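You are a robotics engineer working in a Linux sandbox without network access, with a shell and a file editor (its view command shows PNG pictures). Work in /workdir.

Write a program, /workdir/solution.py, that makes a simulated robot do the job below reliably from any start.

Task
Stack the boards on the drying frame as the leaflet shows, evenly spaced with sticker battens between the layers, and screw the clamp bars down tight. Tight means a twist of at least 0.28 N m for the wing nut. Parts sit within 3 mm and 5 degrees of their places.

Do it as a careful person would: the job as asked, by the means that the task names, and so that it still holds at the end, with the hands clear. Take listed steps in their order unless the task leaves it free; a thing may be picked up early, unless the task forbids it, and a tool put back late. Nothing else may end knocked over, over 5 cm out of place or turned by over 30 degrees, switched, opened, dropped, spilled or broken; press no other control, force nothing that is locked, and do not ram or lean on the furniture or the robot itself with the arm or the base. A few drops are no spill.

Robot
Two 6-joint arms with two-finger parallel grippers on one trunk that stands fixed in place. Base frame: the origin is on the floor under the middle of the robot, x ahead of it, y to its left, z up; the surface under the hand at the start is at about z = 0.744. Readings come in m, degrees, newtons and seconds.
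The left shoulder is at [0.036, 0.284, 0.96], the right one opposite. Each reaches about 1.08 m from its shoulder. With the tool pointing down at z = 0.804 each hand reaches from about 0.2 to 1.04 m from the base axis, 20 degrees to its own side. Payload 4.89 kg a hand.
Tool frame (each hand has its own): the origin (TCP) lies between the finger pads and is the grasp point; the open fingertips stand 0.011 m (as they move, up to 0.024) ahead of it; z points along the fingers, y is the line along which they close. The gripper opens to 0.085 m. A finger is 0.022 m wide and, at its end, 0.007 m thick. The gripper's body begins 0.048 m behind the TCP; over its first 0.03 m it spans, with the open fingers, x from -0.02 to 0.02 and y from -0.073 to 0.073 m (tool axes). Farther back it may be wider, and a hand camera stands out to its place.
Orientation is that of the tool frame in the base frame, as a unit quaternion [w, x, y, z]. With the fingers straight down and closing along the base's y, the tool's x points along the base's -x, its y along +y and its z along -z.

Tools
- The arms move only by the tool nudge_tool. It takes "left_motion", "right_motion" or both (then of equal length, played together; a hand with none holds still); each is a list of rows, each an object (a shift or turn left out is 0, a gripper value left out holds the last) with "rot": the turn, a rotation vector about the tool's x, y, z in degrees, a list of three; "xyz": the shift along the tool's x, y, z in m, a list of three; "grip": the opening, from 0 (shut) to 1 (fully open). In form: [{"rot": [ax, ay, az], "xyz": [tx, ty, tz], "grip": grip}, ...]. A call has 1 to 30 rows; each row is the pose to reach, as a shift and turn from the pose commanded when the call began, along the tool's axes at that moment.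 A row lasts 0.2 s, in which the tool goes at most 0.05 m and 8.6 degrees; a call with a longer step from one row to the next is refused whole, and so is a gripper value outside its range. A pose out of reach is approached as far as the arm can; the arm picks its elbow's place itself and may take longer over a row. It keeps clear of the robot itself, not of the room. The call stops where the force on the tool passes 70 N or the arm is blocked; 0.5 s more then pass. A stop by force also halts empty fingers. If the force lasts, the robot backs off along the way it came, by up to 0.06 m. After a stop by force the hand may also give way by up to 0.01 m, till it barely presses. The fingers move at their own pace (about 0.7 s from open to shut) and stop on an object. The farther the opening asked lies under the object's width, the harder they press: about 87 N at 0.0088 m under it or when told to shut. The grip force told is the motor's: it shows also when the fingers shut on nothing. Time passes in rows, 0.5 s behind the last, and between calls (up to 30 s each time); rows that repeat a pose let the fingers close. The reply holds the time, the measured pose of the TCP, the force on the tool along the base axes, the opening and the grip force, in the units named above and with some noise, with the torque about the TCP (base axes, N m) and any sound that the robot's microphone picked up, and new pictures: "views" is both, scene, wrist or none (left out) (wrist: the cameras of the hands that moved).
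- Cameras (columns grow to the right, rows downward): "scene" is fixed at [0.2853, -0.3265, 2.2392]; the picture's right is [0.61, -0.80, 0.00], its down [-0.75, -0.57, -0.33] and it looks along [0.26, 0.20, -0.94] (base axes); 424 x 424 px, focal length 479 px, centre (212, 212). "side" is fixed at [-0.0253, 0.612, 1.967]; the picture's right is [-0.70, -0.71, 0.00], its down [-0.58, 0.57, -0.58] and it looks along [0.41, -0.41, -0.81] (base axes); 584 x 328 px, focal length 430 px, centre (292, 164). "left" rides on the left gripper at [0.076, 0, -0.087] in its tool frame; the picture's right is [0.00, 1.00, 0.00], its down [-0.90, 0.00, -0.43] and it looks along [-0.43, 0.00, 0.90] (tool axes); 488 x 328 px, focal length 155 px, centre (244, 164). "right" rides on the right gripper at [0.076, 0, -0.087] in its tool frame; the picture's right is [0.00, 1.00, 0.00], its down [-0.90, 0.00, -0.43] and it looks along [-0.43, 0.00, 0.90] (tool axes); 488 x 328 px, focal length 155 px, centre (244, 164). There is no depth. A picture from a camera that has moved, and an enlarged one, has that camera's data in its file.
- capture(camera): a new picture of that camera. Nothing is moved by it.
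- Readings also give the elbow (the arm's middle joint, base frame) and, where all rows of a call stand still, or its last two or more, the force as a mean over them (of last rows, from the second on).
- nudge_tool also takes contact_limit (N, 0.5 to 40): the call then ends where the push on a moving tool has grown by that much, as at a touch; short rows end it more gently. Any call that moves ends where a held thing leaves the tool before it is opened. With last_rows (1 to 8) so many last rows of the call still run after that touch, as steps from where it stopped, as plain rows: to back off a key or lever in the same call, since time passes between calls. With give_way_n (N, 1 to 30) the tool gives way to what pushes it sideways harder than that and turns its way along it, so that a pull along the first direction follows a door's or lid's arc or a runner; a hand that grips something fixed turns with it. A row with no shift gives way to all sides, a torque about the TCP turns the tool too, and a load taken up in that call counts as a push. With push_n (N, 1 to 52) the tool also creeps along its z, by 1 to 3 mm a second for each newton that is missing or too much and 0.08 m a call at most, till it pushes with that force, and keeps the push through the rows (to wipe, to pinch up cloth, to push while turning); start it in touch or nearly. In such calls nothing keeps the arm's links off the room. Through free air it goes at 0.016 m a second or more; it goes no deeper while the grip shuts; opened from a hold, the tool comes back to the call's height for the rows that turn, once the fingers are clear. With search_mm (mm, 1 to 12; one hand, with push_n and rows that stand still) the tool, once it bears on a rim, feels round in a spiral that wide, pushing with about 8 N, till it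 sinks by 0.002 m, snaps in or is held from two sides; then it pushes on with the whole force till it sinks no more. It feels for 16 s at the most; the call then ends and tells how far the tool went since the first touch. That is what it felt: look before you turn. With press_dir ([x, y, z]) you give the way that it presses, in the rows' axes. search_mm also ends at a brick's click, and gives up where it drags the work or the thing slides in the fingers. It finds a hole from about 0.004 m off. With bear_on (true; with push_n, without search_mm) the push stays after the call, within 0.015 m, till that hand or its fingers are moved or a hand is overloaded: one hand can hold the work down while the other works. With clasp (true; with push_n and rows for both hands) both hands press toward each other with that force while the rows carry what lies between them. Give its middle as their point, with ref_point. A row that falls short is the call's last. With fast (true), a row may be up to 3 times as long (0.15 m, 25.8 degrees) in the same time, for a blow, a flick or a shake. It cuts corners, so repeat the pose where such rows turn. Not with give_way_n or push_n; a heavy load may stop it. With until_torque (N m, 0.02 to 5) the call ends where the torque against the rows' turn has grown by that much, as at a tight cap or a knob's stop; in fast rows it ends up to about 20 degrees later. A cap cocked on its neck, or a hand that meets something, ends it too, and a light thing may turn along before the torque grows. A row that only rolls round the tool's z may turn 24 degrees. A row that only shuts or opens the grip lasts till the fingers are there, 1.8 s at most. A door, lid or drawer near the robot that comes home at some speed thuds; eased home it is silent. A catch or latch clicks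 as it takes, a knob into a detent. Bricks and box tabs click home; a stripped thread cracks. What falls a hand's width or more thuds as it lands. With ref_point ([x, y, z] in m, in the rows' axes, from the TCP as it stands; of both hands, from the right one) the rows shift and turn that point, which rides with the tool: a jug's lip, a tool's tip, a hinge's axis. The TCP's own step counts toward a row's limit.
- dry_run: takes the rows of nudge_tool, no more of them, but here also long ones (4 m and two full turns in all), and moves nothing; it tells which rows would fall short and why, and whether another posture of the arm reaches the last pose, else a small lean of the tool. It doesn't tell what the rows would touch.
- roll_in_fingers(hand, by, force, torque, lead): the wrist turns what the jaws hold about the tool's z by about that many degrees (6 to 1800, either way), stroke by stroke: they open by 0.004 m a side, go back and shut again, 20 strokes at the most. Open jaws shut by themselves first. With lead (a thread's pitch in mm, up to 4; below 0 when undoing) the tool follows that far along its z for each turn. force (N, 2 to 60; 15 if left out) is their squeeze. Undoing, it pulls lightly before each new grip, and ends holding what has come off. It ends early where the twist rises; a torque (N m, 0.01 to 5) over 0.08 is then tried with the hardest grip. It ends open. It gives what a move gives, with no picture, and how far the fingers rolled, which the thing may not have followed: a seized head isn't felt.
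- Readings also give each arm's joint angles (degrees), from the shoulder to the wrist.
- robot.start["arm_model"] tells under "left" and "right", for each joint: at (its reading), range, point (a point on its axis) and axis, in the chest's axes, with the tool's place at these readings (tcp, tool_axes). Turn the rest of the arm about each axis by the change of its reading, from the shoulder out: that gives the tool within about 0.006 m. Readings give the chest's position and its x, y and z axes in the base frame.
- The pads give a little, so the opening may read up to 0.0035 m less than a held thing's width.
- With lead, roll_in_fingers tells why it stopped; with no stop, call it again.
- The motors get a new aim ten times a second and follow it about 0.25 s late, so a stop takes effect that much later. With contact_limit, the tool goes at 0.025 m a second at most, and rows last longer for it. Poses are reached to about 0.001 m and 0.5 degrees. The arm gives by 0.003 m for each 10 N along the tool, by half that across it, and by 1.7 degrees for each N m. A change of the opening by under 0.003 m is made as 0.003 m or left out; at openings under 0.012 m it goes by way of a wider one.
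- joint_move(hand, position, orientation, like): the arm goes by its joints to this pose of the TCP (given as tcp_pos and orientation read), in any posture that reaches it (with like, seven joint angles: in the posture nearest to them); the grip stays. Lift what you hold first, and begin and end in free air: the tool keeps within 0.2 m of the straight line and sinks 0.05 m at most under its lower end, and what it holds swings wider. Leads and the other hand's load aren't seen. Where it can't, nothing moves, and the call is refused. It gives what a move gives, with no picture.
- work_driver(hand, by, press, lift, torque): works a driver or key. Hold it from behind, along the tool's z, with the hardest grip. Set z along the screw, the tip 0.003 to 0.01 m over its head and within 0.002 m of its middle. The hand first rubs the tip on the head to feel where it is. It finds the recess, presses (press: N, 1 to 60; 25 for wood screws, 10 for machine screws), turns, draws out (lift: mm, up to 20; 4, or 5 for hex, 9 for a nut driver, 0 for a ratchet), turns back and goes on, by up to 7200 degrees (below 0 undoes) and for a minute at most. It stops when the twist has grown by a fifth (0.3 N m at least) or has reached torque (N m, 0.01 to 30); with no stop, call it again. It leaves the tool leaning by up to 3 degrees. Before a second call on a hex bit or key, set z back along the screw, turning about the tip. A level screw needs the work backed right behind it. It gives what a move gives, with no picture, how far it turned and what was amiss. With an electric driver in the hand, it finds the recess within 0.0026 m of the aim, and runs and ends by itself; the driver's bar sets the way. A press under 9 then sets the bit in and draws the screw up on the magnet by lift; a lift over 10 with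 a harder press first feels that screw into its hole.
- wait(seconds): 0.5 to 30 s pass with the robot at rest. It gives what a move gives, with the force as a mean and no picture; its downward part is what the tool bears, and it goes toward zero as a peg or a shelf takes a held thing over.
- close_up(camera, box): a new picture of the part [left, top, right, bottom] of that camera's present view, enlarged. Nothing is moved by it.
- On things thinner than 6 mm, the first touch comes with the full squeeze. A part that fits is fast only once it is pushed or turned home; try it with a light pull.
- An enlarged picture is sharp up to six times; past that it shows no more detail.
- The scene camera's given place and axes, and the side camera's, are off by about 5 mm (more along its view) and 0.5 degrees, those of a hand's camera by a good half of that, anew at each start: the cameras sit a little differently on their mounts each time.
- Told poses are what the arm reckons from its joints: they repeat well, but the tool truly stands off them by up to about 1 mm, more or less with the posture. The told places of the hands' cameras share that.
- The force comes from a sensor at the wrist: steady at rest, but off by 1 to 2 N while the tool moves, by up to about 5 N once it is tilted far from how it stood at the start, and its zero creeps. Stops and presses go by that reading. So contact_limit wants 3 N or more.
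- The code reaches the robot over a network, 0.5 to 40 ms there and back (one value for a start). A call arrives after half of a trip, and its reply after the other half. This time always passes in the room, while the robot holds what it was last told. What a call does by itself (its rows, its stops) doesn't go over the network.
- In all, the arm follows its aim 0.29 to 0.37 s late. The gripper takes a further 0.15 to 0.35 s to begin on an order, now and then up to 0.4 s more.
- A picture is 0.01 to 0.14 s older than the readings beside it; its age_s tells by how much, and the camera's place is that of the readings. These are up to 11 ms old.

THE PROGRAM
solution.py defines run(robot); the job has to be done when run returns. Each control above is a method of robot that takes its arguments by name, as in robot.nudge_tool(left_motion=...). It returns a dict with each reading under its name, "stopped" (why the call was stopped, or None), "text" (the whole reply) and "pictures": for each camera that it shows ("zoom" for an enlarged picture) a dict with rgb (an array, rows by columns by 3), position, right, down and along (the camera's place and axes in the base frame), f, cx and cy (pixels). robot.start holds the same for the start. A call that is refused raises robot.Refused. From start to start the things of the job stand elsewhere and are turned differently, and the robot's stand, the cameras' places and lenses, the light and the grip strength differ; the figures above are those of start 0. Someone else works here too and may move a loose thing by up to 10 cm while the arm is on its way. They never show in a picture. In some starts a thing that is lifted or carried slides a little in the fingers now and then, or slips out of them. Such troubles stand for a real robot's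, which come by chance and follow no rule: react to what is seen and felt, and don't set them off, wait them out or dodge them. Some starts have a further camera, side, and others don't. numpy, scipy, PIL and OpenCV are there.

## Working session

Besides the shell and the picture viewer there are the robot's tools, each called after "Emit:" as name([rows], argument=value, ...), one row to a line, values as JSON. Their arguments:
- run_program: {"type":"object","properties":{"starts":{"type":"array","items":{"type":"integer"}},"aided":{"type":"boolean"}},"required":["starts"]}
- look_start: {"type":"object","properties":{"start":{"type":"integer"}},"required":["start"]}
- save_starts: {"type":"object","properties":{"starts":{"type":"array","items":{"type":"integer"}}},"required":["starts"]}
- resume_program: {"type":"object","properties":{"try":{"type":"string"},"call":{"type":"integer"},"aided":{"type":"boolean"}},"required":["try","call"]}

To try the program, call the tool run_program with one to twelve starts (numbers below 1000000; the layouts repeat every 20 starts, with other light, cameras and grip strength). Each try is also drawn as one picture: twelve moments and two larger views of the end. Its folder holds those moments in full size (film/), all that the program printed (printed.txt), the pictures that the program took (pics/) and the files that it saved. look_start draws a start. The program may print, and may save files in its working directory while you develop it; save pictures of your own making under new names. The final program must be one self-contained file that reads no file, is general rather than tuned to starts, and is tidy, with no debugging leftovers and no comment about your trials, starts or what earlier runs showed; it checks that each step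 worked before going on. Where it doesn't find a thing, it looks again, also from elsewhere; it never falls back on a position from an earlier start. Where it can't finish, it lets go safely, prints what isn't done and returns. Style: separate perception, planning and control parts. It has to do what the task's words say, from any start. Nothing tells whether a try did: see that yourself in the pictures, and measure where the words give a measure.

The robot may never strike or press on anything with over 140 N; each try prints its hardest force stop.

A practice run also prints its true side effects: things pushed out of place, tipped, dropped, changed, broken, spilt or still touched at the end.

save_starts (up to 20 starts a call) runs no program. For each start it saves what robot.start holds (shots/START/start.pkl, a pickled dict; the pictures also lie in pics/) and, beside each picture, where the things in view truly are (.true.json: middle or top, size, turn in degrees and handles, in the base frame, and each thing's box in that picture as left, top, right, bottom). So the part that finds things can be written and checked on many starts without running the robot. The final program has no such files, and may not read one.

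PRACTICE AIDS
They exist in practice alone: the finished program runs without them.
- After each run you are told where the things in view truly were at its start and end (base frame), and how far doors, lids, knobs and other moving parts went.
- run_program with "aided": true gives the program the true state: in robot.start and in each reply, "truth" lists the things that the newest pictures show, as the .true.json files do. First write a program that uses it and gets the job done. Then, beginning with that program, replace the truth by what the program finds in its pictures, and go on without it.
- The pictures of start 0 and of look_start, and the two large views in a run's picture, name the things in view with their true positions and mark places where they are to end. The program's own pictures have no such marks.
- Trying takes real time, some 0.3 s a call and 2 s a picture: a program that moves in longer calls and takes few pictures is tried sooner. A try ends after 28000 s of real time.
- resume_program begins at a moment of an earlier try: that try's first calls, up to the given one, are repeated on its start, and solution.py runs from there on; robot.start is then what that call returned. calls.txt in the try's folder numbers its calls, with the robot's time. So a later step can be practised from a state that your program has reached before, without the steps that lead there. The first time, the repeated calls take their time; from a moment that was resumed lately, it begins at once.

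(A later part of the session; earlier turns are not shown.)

```bash
cd /workdir && wc -l src/* && cat src/g_control.py
```

```text
    19 src/a_head.py
   161 src/b_geom.py
   269 src/c_models.py
   199 src/d_see.py
   379 src/e_find.py
   400 src/f_plan.py
   305 src/g_control.py
   359 src/h_scout.py
   337 src/i_job.py
  2428 total


# ======================================================================================
# Control
# ======================================================================================

TIMBER_SQUEEZE, NUT_SQUEEZE = 0.0095, 0.006  # how far under a part's width the fingers are told to close
WITHDRAWAL = 0.028  # how far the tool backs off from a part that it has let go
FIXTURE_ROOM = 0.035
CLEAR_GAP = NUT.width + 0.012  # the fingers pass round a nut's wings
DRIVE_GAP = 0.021  # they stand loosely beside its boss, and push its wings round
BOSS_GAP = NUT.length - NUT_SQUEEZE  # they grip its boss
DRIVE_REACH = fingertip(DRIVE_GAP) + 0.005  # the TCP's height over its underside
SEATED_TWIST, TIGHT_TWIST = 0.2, 0.45  # N m; the task asks for 0.28


class Setback(Exception):
    """A step went wrong in a way that another try may mend."""


class OutOfReach(Setback):
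    """The arm could not get to a pose."""


class Dropped(Setback):
    def __init__(self, body):
        super().__init__(f"the {body.kind.name} slipped out of the fingers")
        self.body = body


class Camera:
    def __init__(self, robot, name, arm=None):
        self.robot, self.name, self.arm = robot, name, arm
        self.first = View(robot.start["pictures"][name])
        self.mount = inverse(arm.pose) @ self.first.pose if arm else None
        self.correction = np.eye(4)

    def enlarge(self, middle, share):
        """A new view of that share of the whole picture."""
        half = self.first.size * np.clip(share, 1 / 6, 1) / 2
        middle = np.clip(middle, half, self.first.size - half)
        box = np.rint([*middle - half, *middle + half]).astype(int).tolist()
        reply = self.robot.close_up(camera=self.name, box=box)
        screens = [Body(jaws_shape(round(self.arm.gap, 3)), self.arm.pose)] if self.arm else []
        return View(reply["pictures"]["zoom"], self.correction, screens)

    def view_of(self, points, margin):
        """A new view that just holds these points and a margin round them."""
        now = self.arm.pose @ self.mount if self.arm else self.first.pose
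        whole = self.first.corrected(inverse(self.first.pose) @ now @ self.correction)
        points = np.vstack([points + (*offset, 0) for offset in circle(margin, count=8)])
        pixels = np.clip(whole.project(points), 0, whole.size)
        return self.enlarge((pixels.min(0) + pixels.max(0)) / 2, max(np.ptp(pixels, axis=0) / whole.size))

    def tiles(self):
        return [self.enlarge(self.first.size * corner, 0.54) for corner in itertools.product((0, 1), repeat=2)]


class Arm:
    """One arm: its readings, the pose last commanded (aim), and what it holds, in the tool's axes (load)."""

    def __init__(self, robot, name):
        self.robot, self.name = robot, name
        self.reach = Reach(robot.start["arm_model"][name], robot.start["chest position"])
        self.read(robot.start)
        self.aim, self.load, self.empty_gap = self.pose, None, 0.0
        self.anchored = False  # whether the fingers hold a nut that is on its rod
        self.camera = Camera(robot, name, self)
        self.rest_pose = tool_down(self.reach.base + (0.24, 0.38 * self.reach.side, 0.19), 180)

    def read(self, reply):
        w, x, y, z = reply[f"{self.name}_orientation"]
        self.pose = make_pose(reply[f"{self.name}_tcp_pos"], Rotation.from_quat([x, y, z, w]).as_matrix())
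        self.gap = reply[f"{self.name}_finger_gap"]
        self.force = np.array(reply[f"{self.name}_contact_force"])
        self.torque = np.array(reply[f"{self.name}_wrist_torque"])

    @property
    def held(self):
        return self.load.carried_by(self.pose)

    def nudge(self, rows, **options):
        """Plays rows; returns why they were cut short, or None."""
        reply = self.robot.nudge_tool(**{f"{self.name}_motion": rows}, **options)
        self.read(reply)
        self.aim = self.aim @ shift(*rows[-1].get("xyz", ())) @ turn(*rows[-1].get("rot", ()))
        fell_short = "out of reach" in reply["text"]
        if reply["stopped"] or fell_short:
            self.aim = self.pose
        if self.load and (self.gap < self.empty_gap + 0.001 or "left the tool" in reply["text"]):
            lost = self.held
            self.let_go(0.006)
            raise Dropped(lost)
        if fell_short:
            raise OutOfReach(f"a pose was out of the {self.name} arm's reach")
        return reply["stopped"]

    def rows_for(self, path):
        rows, last = [], np.zeros(3)
        for pose in path:
            step = inverse(self.aim) @ pose
            short = rotation_vector(step)
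            last = min(short, short - 360 * unit(short), key=lambda rotation: np.linalg.norm(rotation - last))
            rows.append({"xyz": step[:3, 3].tolist(), "rot": last.tolist()})
        return rows

    def can_follow(self, *paths):
        """Asks the robot whether these paths, one after the other, are in reach and clear of itself."""
        poses = [path[int(index)] for path in paths for index in np.linspace(0, len(path) - 1, 30 // len(paths))]
        return "fall short" not in self.robot.dry_run(**{f"{self.name}_motion": self.rows_for(poses)})["text"]

    def follow(self, path, gap=None, **options):
        for first in range(0, len(path), 29):
            rows = self.rows_for(path[first:first + 29])
            if gap is not None:
                rows[0]["grip"] = gap / FULL_GAP
            stopped = self.nudge(rows + rows[-1:], **options)
            if stopped:
                return stopped
        return None

    def go(self, path, gap=None, **options):
        """Follows a path through free air.

        Rows are relative, so the reckoned aim drifts with the way gone, while a single reading is off by
        the joints' friction: the two are blended.
        """
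        way = np.linalg.norm(path[-1][:3, 3] - self.aim[:3, 3])
        stopped = self.follow(path, gap, **options)
        if stopped:
            raise Setback(stopped)
        error = inverse(self.aim) @ self.pose
        self.aim = self.aim @ shift(*min(0.25 + 4 * way, 0.9) * error[:3, 3]) @ turn(*0.2 * rotation_vector(error))

    def move(self, goal, pace=0.04, **options):
        self.go(straight_path(self.aim, goal, pace), **options)

    def lower_to(self, goal, pace, limit=5.0, up=UP):
        """Lowers the tool gently to a pose, past brief touches; returns how far short of it it stops."""
        short = np.inf
        for _ in range(4):
            touched = self.follow(straight_path(self.aim, goal, pace), contact_limit=limit)
            before, short = short, (self.pose[:3, 3] - goal[:3, 3]) @ up
            self.aim = shift(*short * up) @ goal if touched else goal
            if not touched or short < 0.001 or short > before - 0.0004:
                break
        return short

    def set_gap(self, gap):
        self.nudge([{"grip": min(gap / FULL_GAP, 1.0)}])

    def take(self, body, width):
        self.empty_gap = width - (NUT_SQUEEZE if body.kind is NUT else TIMBER_SQUEEZE)
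        self.set_gap(self.empty_gap)
        if not -0.004 < self.gap - width < 0.003:
            self.set_gap(max(self.gap, width) + 0.006)
            raise Setback(f"the fingers did not close on the {body.kind.name}")
        load = body.carried_by(inverse(self.pose))
        self.load = load.carried_by(shift(y=-load.middle[1]))

    def let_go(self, slack):
        self.load = None
        self.set_gap(self.gap + 2 * slack)

    def withdraw(self):
        self.move(self.aim @ shift(z=-WITHDRAWAL), pace=0.01)

    def roll(self, angle, swing, sink=0.0, gap=None, **options):
        """Turns the tool about its own axis, after setting the fingers."""
        count = int(np.ceil(abs(angle) / swing))
        rows = [{"rot": [0, 0, angle * i / count], "xyz": [0, 0, sink * i / count]} for i in range(1, count + 1)]
        return self.nudge(([{"grip": gap / FULL_GAP}] if gap else []) + rows, **options)

    def turn_back(self, angle, gap):
        if self.roll(-angle, 22.5, gap=CLEAR_GAP):
            raise Setback("the hand could not turn back round the nut")
        self.set_gap(gap)

    def wind(self, angle, swing, gap, twist, peak):
        """Screws a nut on till it resists with a twist, or a peak within a stroke; returns the angle that is left."""
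        while angle > 1:
            if self.reach.roll(self.aim) > LAST_ROLL - 5:
                spare = 4 if gap == DRIVE_GAP else 0
                self.turn_back(180 + spare, gap)
                angle += spare
            if not NUT.length - 0.004 < self.gap < DRIVE_GAP + 0.006:
                raise Setback("the fingers are not beside the nut's boss")
            start = self.reach.roll(self.aim)
            stroke = min(angle, LAST_ROLL - start, 22 * swing)
            stopped = self.roll(stroke, swing, stroke / 360 * THREAD_PITCH,
                                until_torque=np.clip(peak - self.torque[2], 0.08, peak))
            angle -= self.reach.roll(self.aim) - start
            log("  stroke", round(stroke), round(self.reach.roll(self.pose), 1), self.force, self.torque, self.gap, self.pose[:3, 3])
            if stopped or self.torque[2] > twist:
                break
        return angle

    def run_down(self, angle, gap):
        for _ in range(3):
            if self.torque[2] < SEATED_TWIST:
                angle = self.wind(angle, 22.5, gap, SEATED_TWIST, SEATED_TWIST)

    def screw_down(self, angle, twist):
        """Turns a gripped nut on, by that angle at most, till it withstands the twist."""
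        for _ in range(20):
            angle = self.wind(angle, 2 if twist < TIGHT_TWIST else 1, BOSS_GAP, twist, twist + 0.25)
            if self.holds_twist(twist):
                return
        raise Setback("the wing nut does not get tight")

    def holds_twist(self, twist):
        """Turns a gripped nut on in small steps; tells whether it came to withstand the twist at rest."""
        for _ in range(6):
            reached = self.torque[2] > twist
            self.roll(0.1 if reached else np.clip(3 * (twist - self.torque[2]), 0.6, 1.2), 2)
            log("  twist", round(self.reach.roll(self.pose), 1), self.force, self.torque, self.gap)
            if reached and self.torque[2] > 0.85 * twist:
                return True
        return False


class Rig:
    """Both arms, of which one works while the other is parked or steadies the frame."""

    def __init__(self, robot, bench):
        self.bench = bench
        self.arms = [Arm(robot, "right"), Arm(robot, "left")]
        self.working = self.arms[0]

    def arms_by_distance(self, *points):
        return sorted(self.arms, key=lambda arm: np.linalg.norm(points - arm.reach.base, axis=1).sum())

    def route(self, arm, goal):
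        """The way over everything on the table. A nut, which would bounce far, is kept low where there is room."""
        bench = self.bench
        short_hop = flat_distance(arm.aim, goal) < 0.4 and max(arm.aim[2, 3], goal[2, 3]) < bench.table + ROD_TOP
        for height in (0.04, 0.08) if short_hop and arm.load and arm.load.kind is NUT else ():
            low, others = arm.reach.route(arm.aim, goal, bench.table + height, arm.load), bench.neighbours(arm.held)
            if all(room_for_hand(arm.reach, pose, arm.gap, others, bench.table) > 0.015 for pose in low):
                log("  low route", height, len(low))
                return low
        wanted = min(FIXTURE_ROOM, *(self.fixture_room(arm, end) for end in (arm.aim, goal))) - 0.003
        for extra in (0, 0.04, 0.08, 0.12):
            path = arm.reach.route(arm.aim, goal, bench.ceiling + extra, arm.load)
            if all(self.fixture_room(arm, pose) > wanted for pose in path):
                break
        log("  high route", extra) if extra else None
        return path

    def fixture_room(self, arm, pose):
        """How far a hand at a pose, with its wrist and its load, stays from the fixtures."""
        gap, load = (round(arm.gap, 3), [arm.load]) if arm.load else (FULL_GAP, [])
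        points = apply(pose, np.vstack([piece.points[::3] for piece in [HOUSING, jaws_shape(gap)] + load]))
        return min((min(body.clearance(points).min(), body.clearance(arm.reach.wrist(pose)).min() - 0.07)
                    for body in self.bench.fixtures), default=np.inf)

    def reaches(self, arm, goal):
        """Whether the hand gets to a pose, and away from it again."""
        self.make_way(arm)
        back = goal @ shift(z=-WITHDRAWAL)
        return arm.can_follow(self.route(arm, goal), straight_path(back, arm.reach.within(raised(back, 0.15))))

    def make_way(self, arm):
        self.park(*(other for other in self.arms if other is not arm and not other.anchored))
        self.working = arm

    def park(self, *arms):
        for arm in sorted(arms, key=lambda arm: arm is not self.working):
            if flat_distance(arm.pose, arm.rest_pose) > 0.02:
                self.go(arm, arm.rest_pose)

    def travel(self, arm, goal, gap=None):
        self.make_way(arm)
        self.go(arm, goal, gap)

    def go(self, arm, goal, gap=None):
        """Takes the usual route; if the arm can't, it first stands the tool up, or swings it out, and tries again."""
        try:
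            arm.go(self.route(arm, goal), gap)
        except OutOfReach:
            aloft = arm.aim[2, 3] > self.bench.ceiling
            for way in [(0, 0, 0.03), (0, 0, 0.1)] + [(0.1, 0, 0.03), (0.2, 0, 0.03), (-0.1, 0, 0)] * int(aloft):
                via = arm.reach.rolled(arm.aim[:3, 3] + way, 0.9 * arm.reach.roll(arm.aim))
                paths = straight_path(arm.aim, via), arm.reach.route(via, goal, self.bench.ceiling, arm.load)
                if arm.can_follow(*paths):
                    log("DETOUR", way)
                    return arm.go(paths[0] + paths[1], gap)
            raise
        return None

    def hover(self, arm, point, height, yaw=None, back=0.0):
        """Brings a hand's camera over a point, or nearly, with empty fingers out of its way."""
        yaw = heading(arm.aim[:, 0]) if yaw is None else yaw
        for extra in np.arange(0, 0.2, 0.015):
            goal = arm.reach.lookout(point + (height + extra) * UP, yaw, arm.aim, back)
            if self.fixture_room(arm, goal) > FIXTURE_ROOM:
                break
        log("  high hover", extra) if extra else None
        try:
            self.travel(arm, goal)
        except OutOfReach:
            if np.linalg.norm(arm.pose[:3, 3] - goal[:3, 3]) > 0.1:
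                raise
        if not arm.load and arm.gap < FULL_GAP - 0.005:
            arm.set_gap(FULL_GAP)
```

```bash
cd /workdir && cat src/i_job.py
```

```text
# ======================================================================================
# The job
# ======================================================================================

TRIES = 12
FIRST_LIFT = 0.004
TIGHTENING = (SEATED_TWIST, TIGHT_TWIST, TIGHT_TWIST)  # all nuts get each in turn, so that the bars come down evenly


class GiveUp(Exception):
    """A step failed again and again."""


class Job:
    def __init__(self, robot):
        self.robot = robot
        self.bench = Bench()
        self.rig = Rig(robot, self.bench)
        self.scout = Scout(robot, self.bench, self.rig)
        self.planner = Planner(self.bench, self.rig)
        self.twists_due = {slot: TIGHTENING for slot in SLOTS if slot.kind is NUT}

    def work(self):
        self.persist(self.scout.survey)
        for _ in range(4 * len(SLOTS)):
            if not self.bench.open_slots and not any(self.twists_due.values()):
                return self.persist(lambda: self.scout.audit(self.rig.working, final=True))
            self.persist(self.advance)
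        raise GiveUp("parts do not stay in their places")

    def persist(self, step, *arguments):
        for _ in range(TRIES):
            try:
                if self.rig.working.load:
                    self.put_down(self.rig.working)
                return step(*arguments)
            except (Setback, self.robot.Refused) as setback:
                reason = str(setback)
                print("Setback:", reason)
                log("SETBACK", reason, self.rig.working.pose[:3, 3])
                if isinstance(setback, Dropped):
                    self.bench.strays.append(setback.body)
                    log("DROPPED", setback.body.position)
        raise GiveUp(reason)

    def advance(self):
        """Fills the next slot, or else tightens the next pair of nuts."""
        if not self.bench.open_slots:
            due = {slot: len(twists) for slot, twists in self.twists_due.items() if twists}
            return self.tighten(max(due, key=lambda slot: (self.bench.stands_high(slot), due[slot])))
        for _ in range(6):
            arm = self.fetch()
            if arm is None:
                return None
            slot = self.bench.slot_for(arm.held)
            if self.planner.release(arm, arm.load, slot, arm.aim) is not None:
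                return self.screw_on(arm, slot) if slot.kind is NUT else self.place(arm, slot)
            self.put_down(arm)  # it lay awkwardly or in the way
        raise Setback("no part could be taken right side up")

    def fetch(self):
        """Picks up a stray, or else a part for the next slot. Returns the arm, or None if nothing is wanted."""
        bench, traced = self.bench, self.scout.trace_strays()
        if not bench.open_slots:
            return None
        slot = bench.open_slots[0]
        log("SLOT", SLOTS.index(slot), slot.kind.name)
        strays = [body for body in traced if body in bench.strays or body.kind is slot.kind]
        for body in itertools.chain(strays, self.scout.candidates(slot)):
            body = self.tip_over(body) if lies_on_one_wing(body) and body in bench.loose else body
            arm, grasp = self.planner.grasp(body, bench.slot_for(body))
            drag = self.planner.drag(body) if not grasp or bench.misses_on(body) % 3 == 2 else None
            if drag:
                self.drag_free(body, *drag)
                raise Setback(f"the {body.kind.name} was hemmed in")
            if grasp:
                self.pick(arm, body, grasp)
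                return arm
        raise GiveUp(f"no {slot.kind.name} was found that the fingers can get at")

    def tip_over(self, nut):
        """Presses a nut over till the pads can get at both wing tips; returns the nut as it then lies."""
        plan = self.planner.tipping(nut)
        if not plan:
            return nut
        arm, level, tipped = plan
        self.rig.travel(arm, raised(level, 0.03), TIPPING_GAP)
        self.scout.confirm(arm, nut)
        arm.move(raised(level, 0.01), pace=0.007)
        arm.follow(straight_path(arm.aim, level, 0.0015) + straight_path(level, tipped, 0.001), contact_limit=3)
        log("  TIPPED", delta(tipped, arm.pose), arm.force)
        arm.withdraw()
        nut = self.scout.inspect_nut(arm, nut)
        if not nut:
            raise Setback("the wing nut was lost from sight")
        return nut

    def drag_free(self, body, arm, pose, way):
        self.rig.travel(arm, raised(pose, 0.02), 0.0)
        self.bench.misses = [miss for miss in self.bench.misses if flat_distance(miss, pose) > 0.15]
        self.bench.forget(body)
        self.bench.note_moved(body.carried_by(shift(*way)))
        arm.lower_to(raised(pose, -0.006), 0.002)
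        arm.follow([arm.aim] * 3 + straight_path(arm.aim, shift(*way) @ arm.aim, 0.0045), push_n=10)
        log("  dragged", arm.force, delta(pose, arm.pose))
        arm.aim = arm.pose
        arm.withdraw()

    def pick(self, arm, body, grasp):
        self.rig.travel(arm, shift(*0.04 * grasp.way_out) @ grasp.pose, grasp.opening)
        self.bench.misses.append(grasp.pose)
        self.scout.confirm(arm, body)
        try:
            if arm.lower_to(grasp.pose, 0.0035, up=grasp.way_out) > 0.003:
                raise Setback(f"the fingers met something beside the {body.kind.name}")
            arm.take(body, grasp.width)
        except Setback:
            self.bench.suspect_missing(grasp.pose)
            raise
        self.bench.misses.pop()
        self.bench.forget(body)
        self.bench.vacated.append(body.pose)
        arm.move(raised(arm.aim, FIRST_LIFT), pace=0.002)
        self.scout.check_load(arm)

    def put_down(self, arm):
        self.lift(arm)
        rest, pose = self.planner.resting_place(arm)
        log("  put down", rest.position, pose[:3, 2], round(arm.reach.roll(pose)))
        self.rig.travel(arm, raised(pose, 0.025))
        self.scout.check_load(arm)
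        pose = settling_release(arm.load, rest)
        arm.move(raised(pose, 0.012), pace=0.007)
        arm.lower_to(pose, 0.002)
        log("  down", delta(pose, arm.pose), arm.force)
        arm.let_go(release_slack(rest))
        self.bench.note_moved(rest)
        arm.withdraw()

    def lift(self, arm):
        """Lifts a load gently out from among its neighbours, or off the rods; further if it sags."""
        for _ in range(3):
            near_stack = min(room_between(arm.held, body) for body in self.bench.stack) < 0.025
            height = self.bench.table + (ROD_TOP + 0.005 if near_stack else 0.04) - arm.held.bottom
            if height < 0.004:
                break
            arm.move(raised(arm.aim, height), pace=0.006 if near_stack else 0.012)
            self.scout.check_load(arm)

    def release_pose(self, arm, slot):
        pose = self.planner.release(arm, arm.load, slot, arm.aim)
        if pose is None:
            raise Setback(f"the {slot.kind.name} has turned in the fingers")
        return pose

    def line_up(self, arm, slot, height):
        """Holds the load at a height over its slot, going by how it sits in the fingers there."""
        for _ in range(3):
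            arm.move(raised(self.release_pose(arm, slot), height), pace=0.005, contact_limit=12)
            if self.scout.check_load(arm) < 0.003:
                break
        arm.move(raised(self.release_pose(arm, slot), height - 0.003))

    def bring_over(self, arm, slot):
        """Carries a piece of timber to just over its slot, or over the tips of its rods."""
        goal, rods = self.release_pose(arm, slot), ROD_TOP - slot.position[2]
        inward = shift(*(self.bench.frame.position - goal[:3, 3]) * (0.6, 0.6, 0))
        self.lift(arm)
        self.rig.travel(arm, arm.reach.within(inward @ raised(goal, rods + 0.06)))
        self.scout.check_load(arm)
        self.scout.locate_frame(arm)
        arm.move(raised(self.release_pose(arm, slot), rods + 0.03))
        self.line_up(arm, slot, 0.025 if slot.kind in BOARDS else rods + 0.01)

    def lower_into(self, arm, slot):
        """Lowers a piece of timber till it bears; tells whether that is in its slot."""
        goal = self.release_pose(arm, slot)
        on_rods = raised(goal, ROD_TOP - slot.position[2] - 0.01)
        if slot.kind not in BOARDS and arm.pose[2, 3] > on_rods[2, 3] and arm.lower_to(on_rods, 0.0015) > 0.003:
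            log("  no entry", arm.force, arm.torque, delta(on_rods, arm.pose))
            return False
        arm.lower_to(raised(goal, 0.003), 0.005, limit=8)
        short = arm.lower_to(goal, 0.001)
        log("  seat", round(short, 4), arm.force, arm.torque, delta(goal, arm.pose))
        return short < 0.007

    def place(self, arm, slot):
        distance, angle = offset_from(self.bench.target(slot).carried_by(shift(z=FIRST_LIFT)), arm.held)
        nearly_there = distance < (0.02 if slot.kind in BOARDS else 0.005) and angle < 5  # on its rods, not beside them
        for _ in range(3):
            if nearly_there:
                self.line_up(arm, slot, 0.007)
            else:
                self.bring_over(arm, slot)
            if self.lower_into(arm, slot):
                arm.let_go(0.0025)
                self.bench.filled[slot] = slot
                arm.withdraw()
                return self.scout.audit(arm)
        self.bench.strays.append(self.bench.target(slot))  # another piece may have fallen there
        raise Setback(f"the {slot.kind.name} does not go down into its place")

    def screw_on(self, arm, slot):
        """Starts the held nut on its rod and runs it down to just over the clamp bar."""
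        if not any(self.set_on_rod(arm, slot) and self.start_thread(arm) for _ in range(6)):
            raise Setback("the wing nut does not take to its thread")
        nut, reach = arm.held, arm.load.position[2]
        axis = arm.reach.rolled(nut.position + reach * UP, arm.reach.roll(arm.pose))
        arm.let_go(0.0055)
        try:
            arm.move(axis @ shift(z=reach - DRIVE_REACH))
            arm.turn_back(90, DRIVE_GAP)
            arm.run_down(self.angle_to(slot, nut, 0.0005), DRIVE_GAP)
        finally:
            self.leave_nut(arm, slot)

    def angle_to(self, slot, nut, height):
        """How far a nut has to be turned to get down to a height over its slot."""
        return 360 * (nut.position[2] - self.bench.target(slot).position[2] - height) / THREAD_PITCH

    def leave_nut(self, arm, slot):
        """Notes whether a nut has got down to its bar, and takes the fingers off it."""
        height = arm.pose[2, 3] - DRIVE_REACH - self.bench.target(slot).position[2]
        self.bench.filled[slot] = slot.carried_by(shift(z=height if height > HIGH_ON_ROD else -STACK_GIVE))
        arm.anchored = False
        arm.set_gap(CLEAR_GAP)
        arm.withdraw()

    def set_on_rod(self, arm, slot):
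        """Lowers the held nut onto the tip of its rod; tells whether it sits square there."""
        self.lift(arm)
        self.rig.travel(arm, raised(self.release_pose(arm, slot), 0.03))
        self.scout.check_load(arm)
        if not self.scout.sight_rod(arm, slot):
            self.rig.hover(arm, self.bench.target(slot).position, 0.2)
            self.scout.locate_frame(arm)
            return False
        goal = self.release_pose(arm, slot)
        arm.move(raised(goal, 0.012))
        for _ in range(3):
            arm.move(raised(goal, 0.003), pace=0.004)
            short = arm.lower_to(raised(goal, -0.006), 0.001, limit=4)
            log("  on rod", arm.force, delta(goal, arm.pose))
            self.scout.check_load(arm)
            log("  tilt", np.degrees(arm.held.pose[:3, 2] @ goal[:3, :2]))
            if angle_between(arm.held.pose[:3, 2], UP) < 2:
                return 0.001 < short < 0.006
            goal = shift(*-WING_TIP_HEIGHT * arm.held.pose[:2, 2]) @ goal  # its underside has swung toward the rod
        return False

    def start_thread(self, arm):
        """Turns the held nut onto its rod; tells whether it then withstands a light pull."""
        axis = (arm.load.position * (1, 1, 0)).tolist()
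        crossed = arm.roll(LAST_ROLL - FIRST_ROLL, 8.4, ref_point=axis,
                           push_n=max(arm.force[2], -2) + 4, until_torque=SEATED_TWIST)
        log("  started", arm.force, arm.torque, arm.pose[:3, 3])
        if crossed:
            arm.roll(FIRST_ROLL - 5 - arm.reach.roll(arm.pose), 8.55, ref_point=axis)
        started = arm.aim = raised(arm.aim, arm.pose[2, 3] - arm.aim[2, 3])
        arm.follow(straight_path(started, raised(started, 0.0045), 0.001))
        log("  pulled", arm.force, arm.torque, arm.pose[:3, 3])
        if arm.pose[2, 3] - started[2, 3] > 0.0017:
            return False
        arm.move(raised(started, 0.0013), pace=0.0015)
        return True

    def tighten(self, first):
        """Gives a nut and the one across the frame their next twist, while each hand steadies the frame for the other.

        A nut that was left high on its rod is only run down.
        """
        bench, only_run_down = self.bench, self.bench.stands_high(first)
        across = max(self.twists_due, key=lambda slot: flat_distance(slot.pose, first.pose))
        slots = dict(zip(self.rig.arms, sorted((first, across), key=lambda slot: bench.target(slot).position[1])))
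        arms = sorted(slots, key=lambda arm: arm is not self.rig.working)
        self.rig.hover(arms[0], bench.frame.position, ROD_TOP + 0.22)
        self.scout.locate_frame(arms[0])
        try:
            nuts = [self.grip_boss(arm, slots[arm]) for arm in arms]
            for arm, nut in zip(arms, nuts):
                twists = self.twists_due[slots[arm]]
                log("TIGHTEN", SLOTS.index(slots[arm]), arm.name, twists)
                if bench.stands_high(slots[arm]):
                    arm.run_down(self.angle_to(slots[arm], nut, 0.0005), BOSS_GAP)
                elif twists and not only_run_down:
                    arm.screw_down(self.angle_to(slots[arm], nut, -0.005), twists[0])
                    self.twists_due[slots[arm]] = twists[1:]
        finally:
            for arm in arms:
                if arm.anchored:
                    self.leave_nut(arm, slots[arm])

    def grip_boss(self, arm, slot):
        """Closes the fingers on the boss of a nut on its rod; returns the nut."""
        bench = self.bench
        self.rig.hover(arm, bench.target(slot).position, 0.16, back=arm.camera.mount[0, 3])
        nut = self.scout.nut_on_rod(arm, slot, bench.filled[slot].position[2])
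        if not nut:
            bench.strays.append(bench.filled.pop(slot).carried_by(bench.frame.pose))
            self.twists_due[slot] = TIGHTENING
            raise Setback("a wing nut is not on its rod as it was left")
        roll = wrap(arm.reach.roll(nut.pose @ turn(x=180)) + 90 + 50, 180) - 50
        pose = arm.reach.rolled(nut.position + DRIVE_REACH * UP, roll)
        self.rig.travel(arm, raised(pose, 0.025), CLEAR_GAP)
        if arm.lower_to(pose, 0.004) > 0.003:
            raise Setback("the fingers met something beside the wing nut")
        arm.anchored = True
        arm.set_gap(BOSS_GAP)
        return nut

    def leave(self):
        """Puts down what is still held and takes the hands away."""
        try:
            self.persist(self.rig.park, *self.rig.arms)
        except GiveUp as reason:
            print("The hands could not be cleared:", reason)

    def report(self):
        missing = [slot.kind.name for slot in self.bench.open_slots]
        slack = sum(len(twists) > 1 for twists in self.twists_due.values())
        if missing or slack:
            print(f"Not done. Not in place: {', '.join(missing) or 'nothing'}. Wing nuts not tight: {slack}.")
        else:
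            print("The stack is built and all wing nuts are tight.")


def run(robot):
    job = Job(robot)
    try:
        job.work()
    except GiveUp as reason:
        print("Giving up:", reason)
        log("GIVEUP", reason)
    job.leave()
    job.report()
```

```bash
cd /workdir && cat dev/x0.py dev/x1.py dev/resume.py; cat dev/build.sh; ls -d runs/* 2>/dev/null | tail -5; ls
```

```text
def _visit(job,first,fn):
    bench=job.bench; first=SLOTS[first]
    across = max(job.twists_due, key=lambda slot: flat_distance(slot.pose, first.pose))
    slots = dict(zip(job.rig.arms, sorted((first, across), key=lambda slot: bench.target(slot).position[1])))
    arms = sorted(slots, key=lambda arm: arm is not job.rig.working)
    job.rig.hover(arms[0], bench.frame.position, ROD_TOP + 0.22); job.scout.locate_frame(arms[0])
    try:
        nuts = [job.grip_boss(arm, slots[arm]) for arm in arms]
        for arm in arms: _A[SLOTS.index(slots[arm])]-=32; fn(arm,SLOTS.index(slots[arm]))
    finally:
        for arm in arms:
            if arm.anchored: job.leave_nut(arm, slots[arm])
def _to(arm,k,goal,swing=2,stop=0.6,piece=16):
    out=[]
    while goal-_A[k]>1:
        if arm.reach.roll(arm.aim)>LAST_ROLL-5: arm.turn_back(180,BOSS_GAP)
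        a=arm.reach.roll(arm.aim); s=min(goal-_A[k],LAST_ROLL-a,piece)
        st=arm.roll(s,swing,s/360*THREAD_PITCH,until_torque=0.9); _A[k]+=arm.reach.roll(arm.aim)-a
        out.append(f'{_A[k]:.0f}:{arm.torque[2]*100:.0f}'+('S' if st else ''))
        if st or arm.torque[2]>stop: break
    log('X',k,' '.join(out))
_A={15:1569,16:1580,17:1823,18:1752}
def _run(robot):
    job=_resume_job(robot)
    _visit(job,15,lambda a,k:_to(a,k,1900,4,piece=44))
    _visit(job,16,lambda a,k:_to(a,k,2020,4,piece=32))
    _visit(job,15,lambda a,k:_to(a,k,2100))
    _visit(job,16,lambda a,k:_to(a,k,2180,1,0.8,10))
    _visit(job,15,lambda a,k:_to(a,k,2400,1,0.8,10))
    _visit(job,16,lambda a,k:_to(a,k,2400,1,0.8,10))
    job.scout.audit(job.rig.working,final=True); job.leave()

def _resume_job(robot):
    S=_pickle.load(open('/workdir/tmp/state.pkl','rb')); now=robot.start; robot.start=S['start']
    job=Job(robot); b=job.bench; K={k.name:k for k in BOARDS+(BATTEN,BAR,NUT)}
    b.frame=Body(FRAME,S['frame']); b.table=S['table']; b.loose=[part(K[n],p) for n,p in S['loose']]; b.strays=[part(K[n],p) for n,p in S.get('strays',[])]
    b.filled={SLOTS[i]:SLOTS[i].at(p) for i,p in S['filled']} if 'filled' in S else {s:s for s in SLOTS[:S['stacked']]}; b.outline=S['table_top']
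    for c in [job.scout.scene]+[a.camera for a in job.rig.arms]: c.correction=S['corr'][c.name]
    for a in job.rig.arms: a.read(now); a.aim=S['aims'][a.name]
    job.rig.working=max(job.rig.arms,key=lambda a:flat_distance(a.pose,a.rest_pose))
    for k in job.scout.palette.tints: job.scout.palette.tints[k]=S['tints'][k.name]
    job.scout.survey=lambda:None
    return job
def _run(robot):
    job=_resume_job(robot)
    try: job.work()
    except GiveUp as e: log('GIVEUP',e)
    _after(job); job.leave(); job.report()
def _after(job): pass
#!/bin/bash
cd /workdir; cat src/*.py dev/debug.py $1 > solution.py; python3 -c "import solution"
runs/040_start414
runs/040_start415
runs/040_start416
runs/040_start417
runs/041_start414
__pycache__
dev
pics
runs
shots
solution.py
src
start0
tmp
```

```bash
cd /workdir && cat src/a_head.py; grep -n "LAST_ROLL\|FIRST_ROLL\|THREAD_PITCH\|HIGH_ON_ROD\|STACK_GIVE\|ROD_TOP =" src/*.py | head -40; sed -n 1,110p src/c_models.py
```

```text
"""Build the drying stack: boards, sticker battens, clamp bars and wing nuts.

The file has five parts: geometry and models, perception, planning, control, and the job itself.
Lengths are in metres and angles in degrees; a pose is a 4 x 4 matrix.
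"""
import copy
import itertools
from collections import Counter
from contextlib import suppress
from dataclasses import dataclass
from functools import lru_cache

import cv2
import numpy as np
from scipy import ndimage
from scipy.linalg import block_diag
from scipy.spatial.distance import cdist
from scipy.spatial.transform import Rotation

src/c_models.py:7:ROD_X, ROD_Y, ROD_TOP = 0.110, 0.105, 0.160  # in the frame's axes: x along the boards, z from the table
src/c_models.py:16:THREAD_PITCH = 0.00125
src/c_models.py:17:HIGH_ON_ROD = 0.003  # a nut so far over its bar has not been run down
src/c_models.py:18:STACK_GIVE = 0.001  # how far the stack sinks under the nuts
src/c_models.py:256:        return self.filled[slot].position[2] > slot.position[2] + HIGH_ON_ROD
src/f_plan.py:8:FIRST_ROLL, LAST_ROLL = -160.0, 90.0  # the last joint where a nut meets its rod, and where each stroke ends
src/f_plan.py:335:            pose = arm.reach.rolled((*target.position[:2], self.bench.table + ROD_TOP + WING_TIP_HEIGHT), FIRST_ROLL)
src/g_control.py:182:            if self.reach.roll(self.aim) > LAST_ROLL - 5:
src/g_control.py:189:            stroke = min(angle, LAST_ROLL - start, 22 * swing)
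src/g_control.py:190:            stopped = self.roll(stroke, swing, stroke / 360 * THREAD_PITCH,
src/i_job.py:221:        return 360 * (nut.position[2] - self.bench.target(slot).position[2] - height) / THREAD_PITCH
src/i_job.py:226:        self.bench.filled[slot] = slot.carried_by(shift(z=height if height > HIGH_ON_ROD else -STACK_GIVE))
src/i_job.py:256:        crossed = arm.roll(LAST_ROLL - FIRST_ROLL, 8.4, ref_point=axis,
src/i_job.py:260:            arm.roll(FIRST_ROLL - 5 - arm.reach.roll(arm.pose), 8.55, ref_point=axis)


# ======================================================================================
# Models
# ======================================================================================

ROD_X, ROD_Y, ROD_TOP = 0.110, 0.105, 0.160  # in the frame's axes: x along the boards, z from the table
RODS = [(x, y) for x in (-ROD_X, ROD_X) for y in (-ROD_Y, ROD_Y)]
STRIP_Y, STRIP_WIDTH, STRIP_TOP = 0.080, 0.040, 0.010
BEARER_TOP = 0.046
BOARD_PITCH = 0.062
BOSS_RADIUS, BOSS_HEIGHT, WING_THICKNESS = 0.0091, 0.011, 0.0032
WING = np.array([(7.4, 2.5), (11.1, 2.5), (21.1, 11.8), (21.1, 18.9), (18.3, 21.7), (12.2, 20.8), (6.2, 11)]) / 1000
UPRIGHT, ON_SIDE, WINGS_DOWN = 0, 90, 125  # the tilts at which a nut comes to rest
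SIDE_ROLLS = (-20, -10, 0, 10, 20)  # on its side it can roll till a wing meets the floor
THREAD_PITCH = 0.00125
HIGH_ON_ROD = 0.003  # a nut so far over its bar has not been run down
STACK_GIVE = 0.001  # how far the stack sinks under the nuts
FULL_GAP = 0.085
ROUGH_TABLE_HEIGHT = 0.744


@dataclass(frozen=True, eq=False)
class Kind:
    """A sort of part. Its origin is the middle of its underside; its length runs along x, its width along y."""
    name: str
    length: float
    width: float
    height: float
    shape: Shape
    wood: str = ""


@dataclass(eq=False)
class Body:
    shape: Shape
    pose: np.ndarray
    kind: Kind = None

    @property
    def position(self):
        return self.pose[:3, 3]

    @property
    def middle(self):
        return apply(self.pose, (0, 0, self.kind.height / 2))

    @property
    def corners(self):
        return apply(self.pose, self.shape.corners)

    @property
    def bottom(self):
        return self.corners[:, 2].min()

    @property
    def top(self):
        return self.corners[:, 2].max()

    @property
    def points(self):
        return apply(self.pose, self.shape.points)

    def carried_by(self, pose):
        """This body, given in the axes of something that has that pose."""
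        return self.at(pose @ self.pose)

    def at(self, pose):
        return Body(self.shape, pose, self.kind)

    def clearance(self, points):
        return self.shape.clearance(apply(inverse(self.pose), points))

    def hides(self, points, eye, margin):
        back = inverse(self.pose)
        return self.shape.hides(apply(back, points), apply(back, eye), margin)


def part(kind, pose):
    return Body(kind.shape, pose, kind)


def centred(kind, pose):
    """The part that has its middle at a pose."""
    return part(kind, pose @ shift(z=-kind.height / 2))


def upper_face(timber):
    """The pose of the middle of that long face which is turned up most, its width, and the depth of wood under it."""
    kind = timber.kind
    quarters = max(range(4), key=lambda count: (timber.pose @ turn(x=90 * count))[2, 2])
    width, depth = (kind.height, kind.width) if quarters % 2 else (kind.width, kind.height)
    return timber.pose @ shift(z=kind.height / 2) @ turn(x=90 * quarters) @ shift(z=depth / 2), width, depth


def face_grid(body, grown, height, rows):
    """Points in rows along a piece of timber, whose outline is grown or shrunk first."""
    x, y = np.meshgrid(np.linspace(*span(body.kind.length + 2 * grown), 30),
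                       np.linspace(*span(body.kind.width + 2 * grown), rows))
    return apply(body.pose, np.c_[x.ravel(), y.ravel(), np.full(x.size, height)])


def overlap(a, b):
    """Whether two parts claim the same room."""
    return (b.clearance(face_grid(a, -0.004, a.kind.height / 2, 3)) < 0).mean() > 0.1


def room_between(a, b, enough=0.03):
    """The clearance of two bodies, or `enough` if it is more."""
    room = enough
```

```bash
cd /workdir && ls runs/041_start414 | head; grep "X " runs/041_start414/printed.txt | cut -c1-420 | head -30; cat dev/debug.py | head -70
```

```text
calls.txt
film
film.png
out.txt
pics
printed.txt
rec.pkl
solution.py


# ---- development wrapper ----
import pickle as _pickle, time as _time, traceback as _tb
np.set_printoptions(precision=4, suppress=True, linewidth=220, legacy='1.25')
_OUT=None; _REC=[]; _CLOCK=[0]
def log(*a): print(f'[{len(_REC)} {_CLOCK[0]:.0f}s]',*a,file=_OUT,flush=True)
def delta(a,b):
    d=inverse(a)@b; return f'{np.round(d[:3,3]*1000,1)}mm {np.round(rotation_vector(d),2)}deg'
class _Rec:
    def __init__(s,robot): s._r=robot; s.start=robot.start; s.Refused=robot.Refused
    def __getattr__(s,n):
        def f(**k):
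            try: r=getattr(s._r,n)(**k)
            except s.Refused as e:
                _REC.append((n,k,str(e))); log('REFUSED',n,e); raise
            q=dict(r); q['pictures']={c:{a:b for a,b in p.items() if a!='rgb'} for c,p in r.get('pictures',{}).items()}
            _REC.append((n,k,q)); _CLOCK[0]=r.get('clock',_CLOCK[0])
            x=[l for l in r['text'].split('\n') if not l.startswith(('left_','right_','chest','clock')) and 'joints allow' not in l and 'mean' not in l and 'stops so far' not in l]
            if n!='close_up' and x and 'every row' not in r['text']: log('    ~',' | '.join(x).replace("the force on the tool changed by as much as was asked; the commanded pose now lies on the row's line, as far along as the tool got","touch")[:260])
            return r
        return f
_run=run
def run(robot):
    global _OUT
    if not getattr(robot,'replaying',0) is True: _OUT=open('out.txt','w')
    t=_time.time()
    try: _run(_Rec(robot))
    except Exception:
        log(_tb.format_exc()); raise
    finally:
        log('END real',round(_time.time()-t),'cpu',round(_time.process_time()))
        if _OUT: _pickle.dump((robot.start,_REC),open('rec.pkl','wb'))
def _creep(job,view):
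    b=job.bench; out=[]
    for slot in SLOTS[10:13]:
        t=b.target(slot); o=[b.frame]+[b.target(x) for x in b.filled if x is not slot]
        d=inverse(t.pose)@refit(view,t,(0.003,0.002,0,0,0,1),o).body.pose; out.append((round(d[0,3]*1e3,1),round(d[1,3]*1e3,1),round(rotation_vector(d)[2],1)))
    return out
```

```bash
cd /workdir; grep " X " runs/041_start414/out.txt | cut -c1-420 | head -30; tail -3 runs/041_start414/out.txt | cut -c1-300
```

```text
[20 1556s] X 18 1764:4 1808:4 1852:7 1896:6 1900:5
[33 1590s] X 15 1581:5 1625:4 1669:2 1704:4 1748:2 1792:2 1836:2 1880:5 1900:1
[73 1678s] X 16 1580:3 1612:3 1644:4 1676:4 1708:2 1740:2 1754:2 1786:2 1818:2 1850:3 1882:1 1914:3 1934:2 1966:4 1998:2 2020:3
[83 1699s] X 17 1823:6 1855:6 1887:5 1919:6 1927:5 1959:6 1991:6 2020:4
[120 1784s] X 18 1884:5 1900:6 1916:5 1932:7 1948:5 1964:5 1980:6 1996:4 2012:8 2028:6 2044:8 2060:7 2076:8 2092:7 2100:6
[137 1822s] X 15 1884:1 1900:2 1916:3 1932:4 1948:4 1964:4 1980:7 1996:5 2012:7 2028:6 2044:6 2060:6 2076:9 2092:9 2100:10
[179 1923s] X 16 1998:5 2008:10 2018:10 2028:9 2038:7 2048:15 2058:17 2068:13 2078:3 2088:15 2098:17 2108:23 2118:29 2128:22 2138:35 2148:39 2158:44 2168:30 2178:56 2180:51
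[201 1980s] X 17 1998:6 2008:8 2018:6 2028:5 2038:10 2048:8 2058:7 2068:7 2074:7 2084:8 2094:9 2104:9 2114:13 2124:13 2134:10 2144:10 2154:18 2164:18 2174:14 2180:9
[240 2075s] X 18 2078:13 2088:18 2098:20 2108:20 2118:15 2128:-1 2138:16 2148:27 2158:27 2168:34 2178:34 2188:45 2198:43 2208:48 2218:50 2228:64 2238:84
[246 2091s] X 15 2078:12 2088:7 2098:39 2108:67 2118:77 2128:86
[271 2150s] X 16 2158:5 2168:3 2178:29 2188:72 2193:58S
[279 2172s] X 17 2158:12 2168:5 2178:35 2188:54 2198:61 2208:74 2218:80 2228:95
[287 2189s]   RESULT clamp bar 0.95 0.91 [-0.6 -0.2  0. ]mm [ 0.    0.   -0.12]deg 0.95
[287 2189s]   RESULT clamp bar 0.89 1.0 [0.4 0.4 0. ]mm [ 0.    0.   -0.02]deg 1.0
[289 2198s] END real 2095 cpu 12
```

```bash
cd /workdir && cat tmp/q3.py; python3 tmp/q3.py $(ls -d runs/040_* | xargs -n1 basename) 2>&1 | cut -c1-260 | head -40; cat dev/tq.py dev/te.py
```

```text
exec(open('/workdir/dev/rv.py').read())
for d in [d for a in sys.argv[1:] for d in sorted(glob.glob(f'/workdir/runs/{a}*'))]:
    r=Run(d.split('/')[-1]); N={}; cur=None; mode=None
    def hand(c): return 'left' if 'left_motion' in r.R[c-1][1] else 'right'
    for l in r.out:
        w=l.split()
        if not l.startswith('['): continue
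        c=int(w[0][1:])
        if 'SLOT' in l and int(w[3])>14: cur=N[int(w[3])]=dict(down=0,t=0,steps=[]); mode='down'; last=None
        elif 'TIGHTEN' in l: cur=N[int(w[3])]; mode='t'; last=None; cur['steps'].append(0)
        elif '  on rod' in l: cur['p0']=r.tool(c,hand(c))[0]
        elif '  started' in l: cur['p1']=r.tool(c,hand(c))[0]
        elif '  stroke' in l or '  twist' in l:
            h=hand(c); a,b=r.tool(c-1,h)[0],r.tool(c,h)[0]; st=(heading(a[:,0])-heading(b[:,0])+30)%360-30
            cur[mode]+=st-(4 if mode=='down' and cur['down'] and st>100 else 0); cur['pe']=b
            if mode=='t': cur['steps'][-1]+=st
    o=''
    for k,n in sorted(N.items()):
        sink=(n['p0'][2,3]-n['p1'][2,3])*1e3; tot=250+n['down']+n['t']; ex=heading(n['p0'][:,0])-heading(n['pe'][:,0])+90
        tot2=tot+wrap(ex-tot+40,180)-40
        o+=f"| {'H' if sum(n['steps'][1:])<65 else 's'} {sink:.1f} {tot2:.0f} d{sink+(tot2-250)/288:.2f} y{(heading(n['pe'][:,0])-heading(r.frame.pose[:,0]))%180:3.0f} "
    print(d[-3:],o)
400 | s 0.8 2351 d8.10 y154 | s 0.7 2197 d7.46 y130 | s 0.8 2173 d7.48 y125 | s 1.2 2288 d8.28 y  1 
401 | s 0.7 2283 d7.76 y  9 | s 1.2 2110 d7.66 y 64 | s 0.6 2192 d7.34 y120 | H 1.0 2406 d8.49 y 82 
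406 | H 0.9 2411 d8.40 y 54 | s 1.1 2073 d7.43 y 89 | H 1.0 2192 d7.74 y108 | H 1.1 2281 d8.15 y 10 
409 | s 1.0 2193 d7.75 y145 | s 0.8 2158 d7.43 y121 | s 1.1 2188 d7.83 y166 | s 1.0 2380 d8.40 y 99 
410 | H 1.3 2440 d8.90 y 91 | s 1.0 2141 d7.56 y 41 | H 0.7 2192 d7.44 y128 | s 0.7 2189 d7.43 y  5 
411 | H 0.9 2272 d7.92 y 66 | s 0.7 1955 d6.62 y 32 | H 1.1 2191 d7.84 y115 | H 1.0 2438 d8.60 y 42 
412 | H 1.0 2229 d7.87 y112 | s 0.8 2197 d7.56 y152 | s 0.9 2157 d7.52 y156 | H 0.8 2447 d8.43 y 45 
413 | H 0.9 2227 d7.77 y110 | s 0.8 2179 d7.50 y166 | s 0.8 2186 d7.52 y168 | H 1.2 2256 d8.16 y 43 
414 | s 1.1 2114 d7.57 y174 | s 0.8 2067 d7.11 y 90 | s 0.7 2004 d6.79 y120 | H 0.7 2348 d7.98 y129 
415 | s 0.8 2317 d7.98 y  3 | s 0.9 2094 d7.30 y 46 | s 1.0 2194 d7.75 y 99 | s 1.0 2388 d8.42 y 75 
416 | H 0.9 2243 d7.82 y 87 | s 0.6 2009 d6.71 y146 | s 0.8 2189 d7.53 y113 | H 0.7 2379 d8.09 y 95 
417 | s 0.8 2370 d8.16 y 99 | s 0.9 2095 d7.31 y 77 | s 1.3 2139 d7.86 y167 | H 0.9 2293 d8.00 y  7 
# tq.py runs : twist against turned angle for each nut, rounds in colours
import sys,glob,re,cv2,numpy as np
D=[d for a in sys.argv[1:] for d in sorted(glob.glob(f'/workdir/runs/{a}*'))]; W,H=340,110
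im=np.full((H*len(D),W*4,3),255,np.uint8)
for r,d in enumerate(D):
    N={}; cur=None
    for l in open(d+'/out.txt'):
        w=l.split()
        if 'TIGHTEN' in l: cur=N.setdefault(int(w[3]),dict(a=0,n=-1,P=[])); cur['n']+=1; last=None
        elif cur and ('  stroke' in l or '  twist' in l):
            roll=float(w[4] if 'stroke' in l else w[3]); T=float(re.findall(r'\[([-\d\. e]+)\]',l)[1].split()[2])
            if last is None: step=float(w[3]) if 'stroke' in l and not stopped else 3
            else: step=(roll-last+20)%180-20
            cur['a']+=step; last=roll; cur['P'].append((cur['a'],T,cur['n']))
        stopped='~' in l
    for k,n in N.items():
        x0,y0=(k-15)*W,(r+1)*H-5
        for t,c in((0,(0,0,0)),(0.28,(0,160,0)),(0.45,(200,200,200))): cv2.line(im,(x0,int(y0-t*120)),(x0+W-8,int(y0-t*120)),c)
        for a,T,j in n['P']: cv2.circle(im,(int(x0+a*0.6),int(y0-T*120)),2,[(255,0,0),(0,140,255),(0,0,255),(255,0,255),(0,0,0)][min(j,4)],-1)
        cv2.putText(im,f"{d[-3:]} n{k} {n['a']:.0f}deg",(x0+2,r*H+12),0,0.4,(0,0,0))
cv2.imwrite('/workdir/tmp/a.png',im)
# errors of stacked parts from the truth in aided runs: before the nuts, before tightening, at the end
exec(open('/workdir/dev/rv.py').read())
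def errs(T):
    f=[t for t in T if t['name']=='drying frame'][0]; F=shift(*f['centre'][:2],f['foot_top_z'][0])@turn(z=f['yaw']%180); E={}
    for t in T:
        if t['name'] in KINDS:
            p=apply(inverse(F),t['centre']); j=min(range(15),key=lambda j:np.linalg.norm(SLOTS[j].middle-p)); E[j]=(p-SLOTS[j].middle)*1e3
    return F,E
for n in sorted(glob.glob(f'/workdir/runs/{sys.argv[1]}_*')):
    n=n.split('/')[-1]; r=Run(n); out=[]; F0=None
    for c in (r.lines('SLOT 15')[0][0],r.lines('TIGHTEN')[0][0],len(r.R)):
        for i in range(c-1,0,-1):
            T=r.R[i][2].get('truth') if r.R[i][0]=='close_up' else None; T=T['things'] if isinstance(T,dict) else T
            if T and len(T)>=15 and T[0]['name']=='drying frame': break
        F,E=errs(T); F0=F if F0 is None else F0; B=[j for j in E if SLOTS[j].kind in BOARDS]; j=max(B,key=lambda j:np.linalg.norm(E[j]))
        out.append(f'F{flat_distance(F,F0)*1e3:.1f}/{heading(F[:,0])-heading(F0[:,0]):.0f} s{j}{np.round(E[j],1)} mean{np.round(np.mean([E[j] for j in B],0)[:2],1)}')
    print(n[-3:],' | '.join(out))
```

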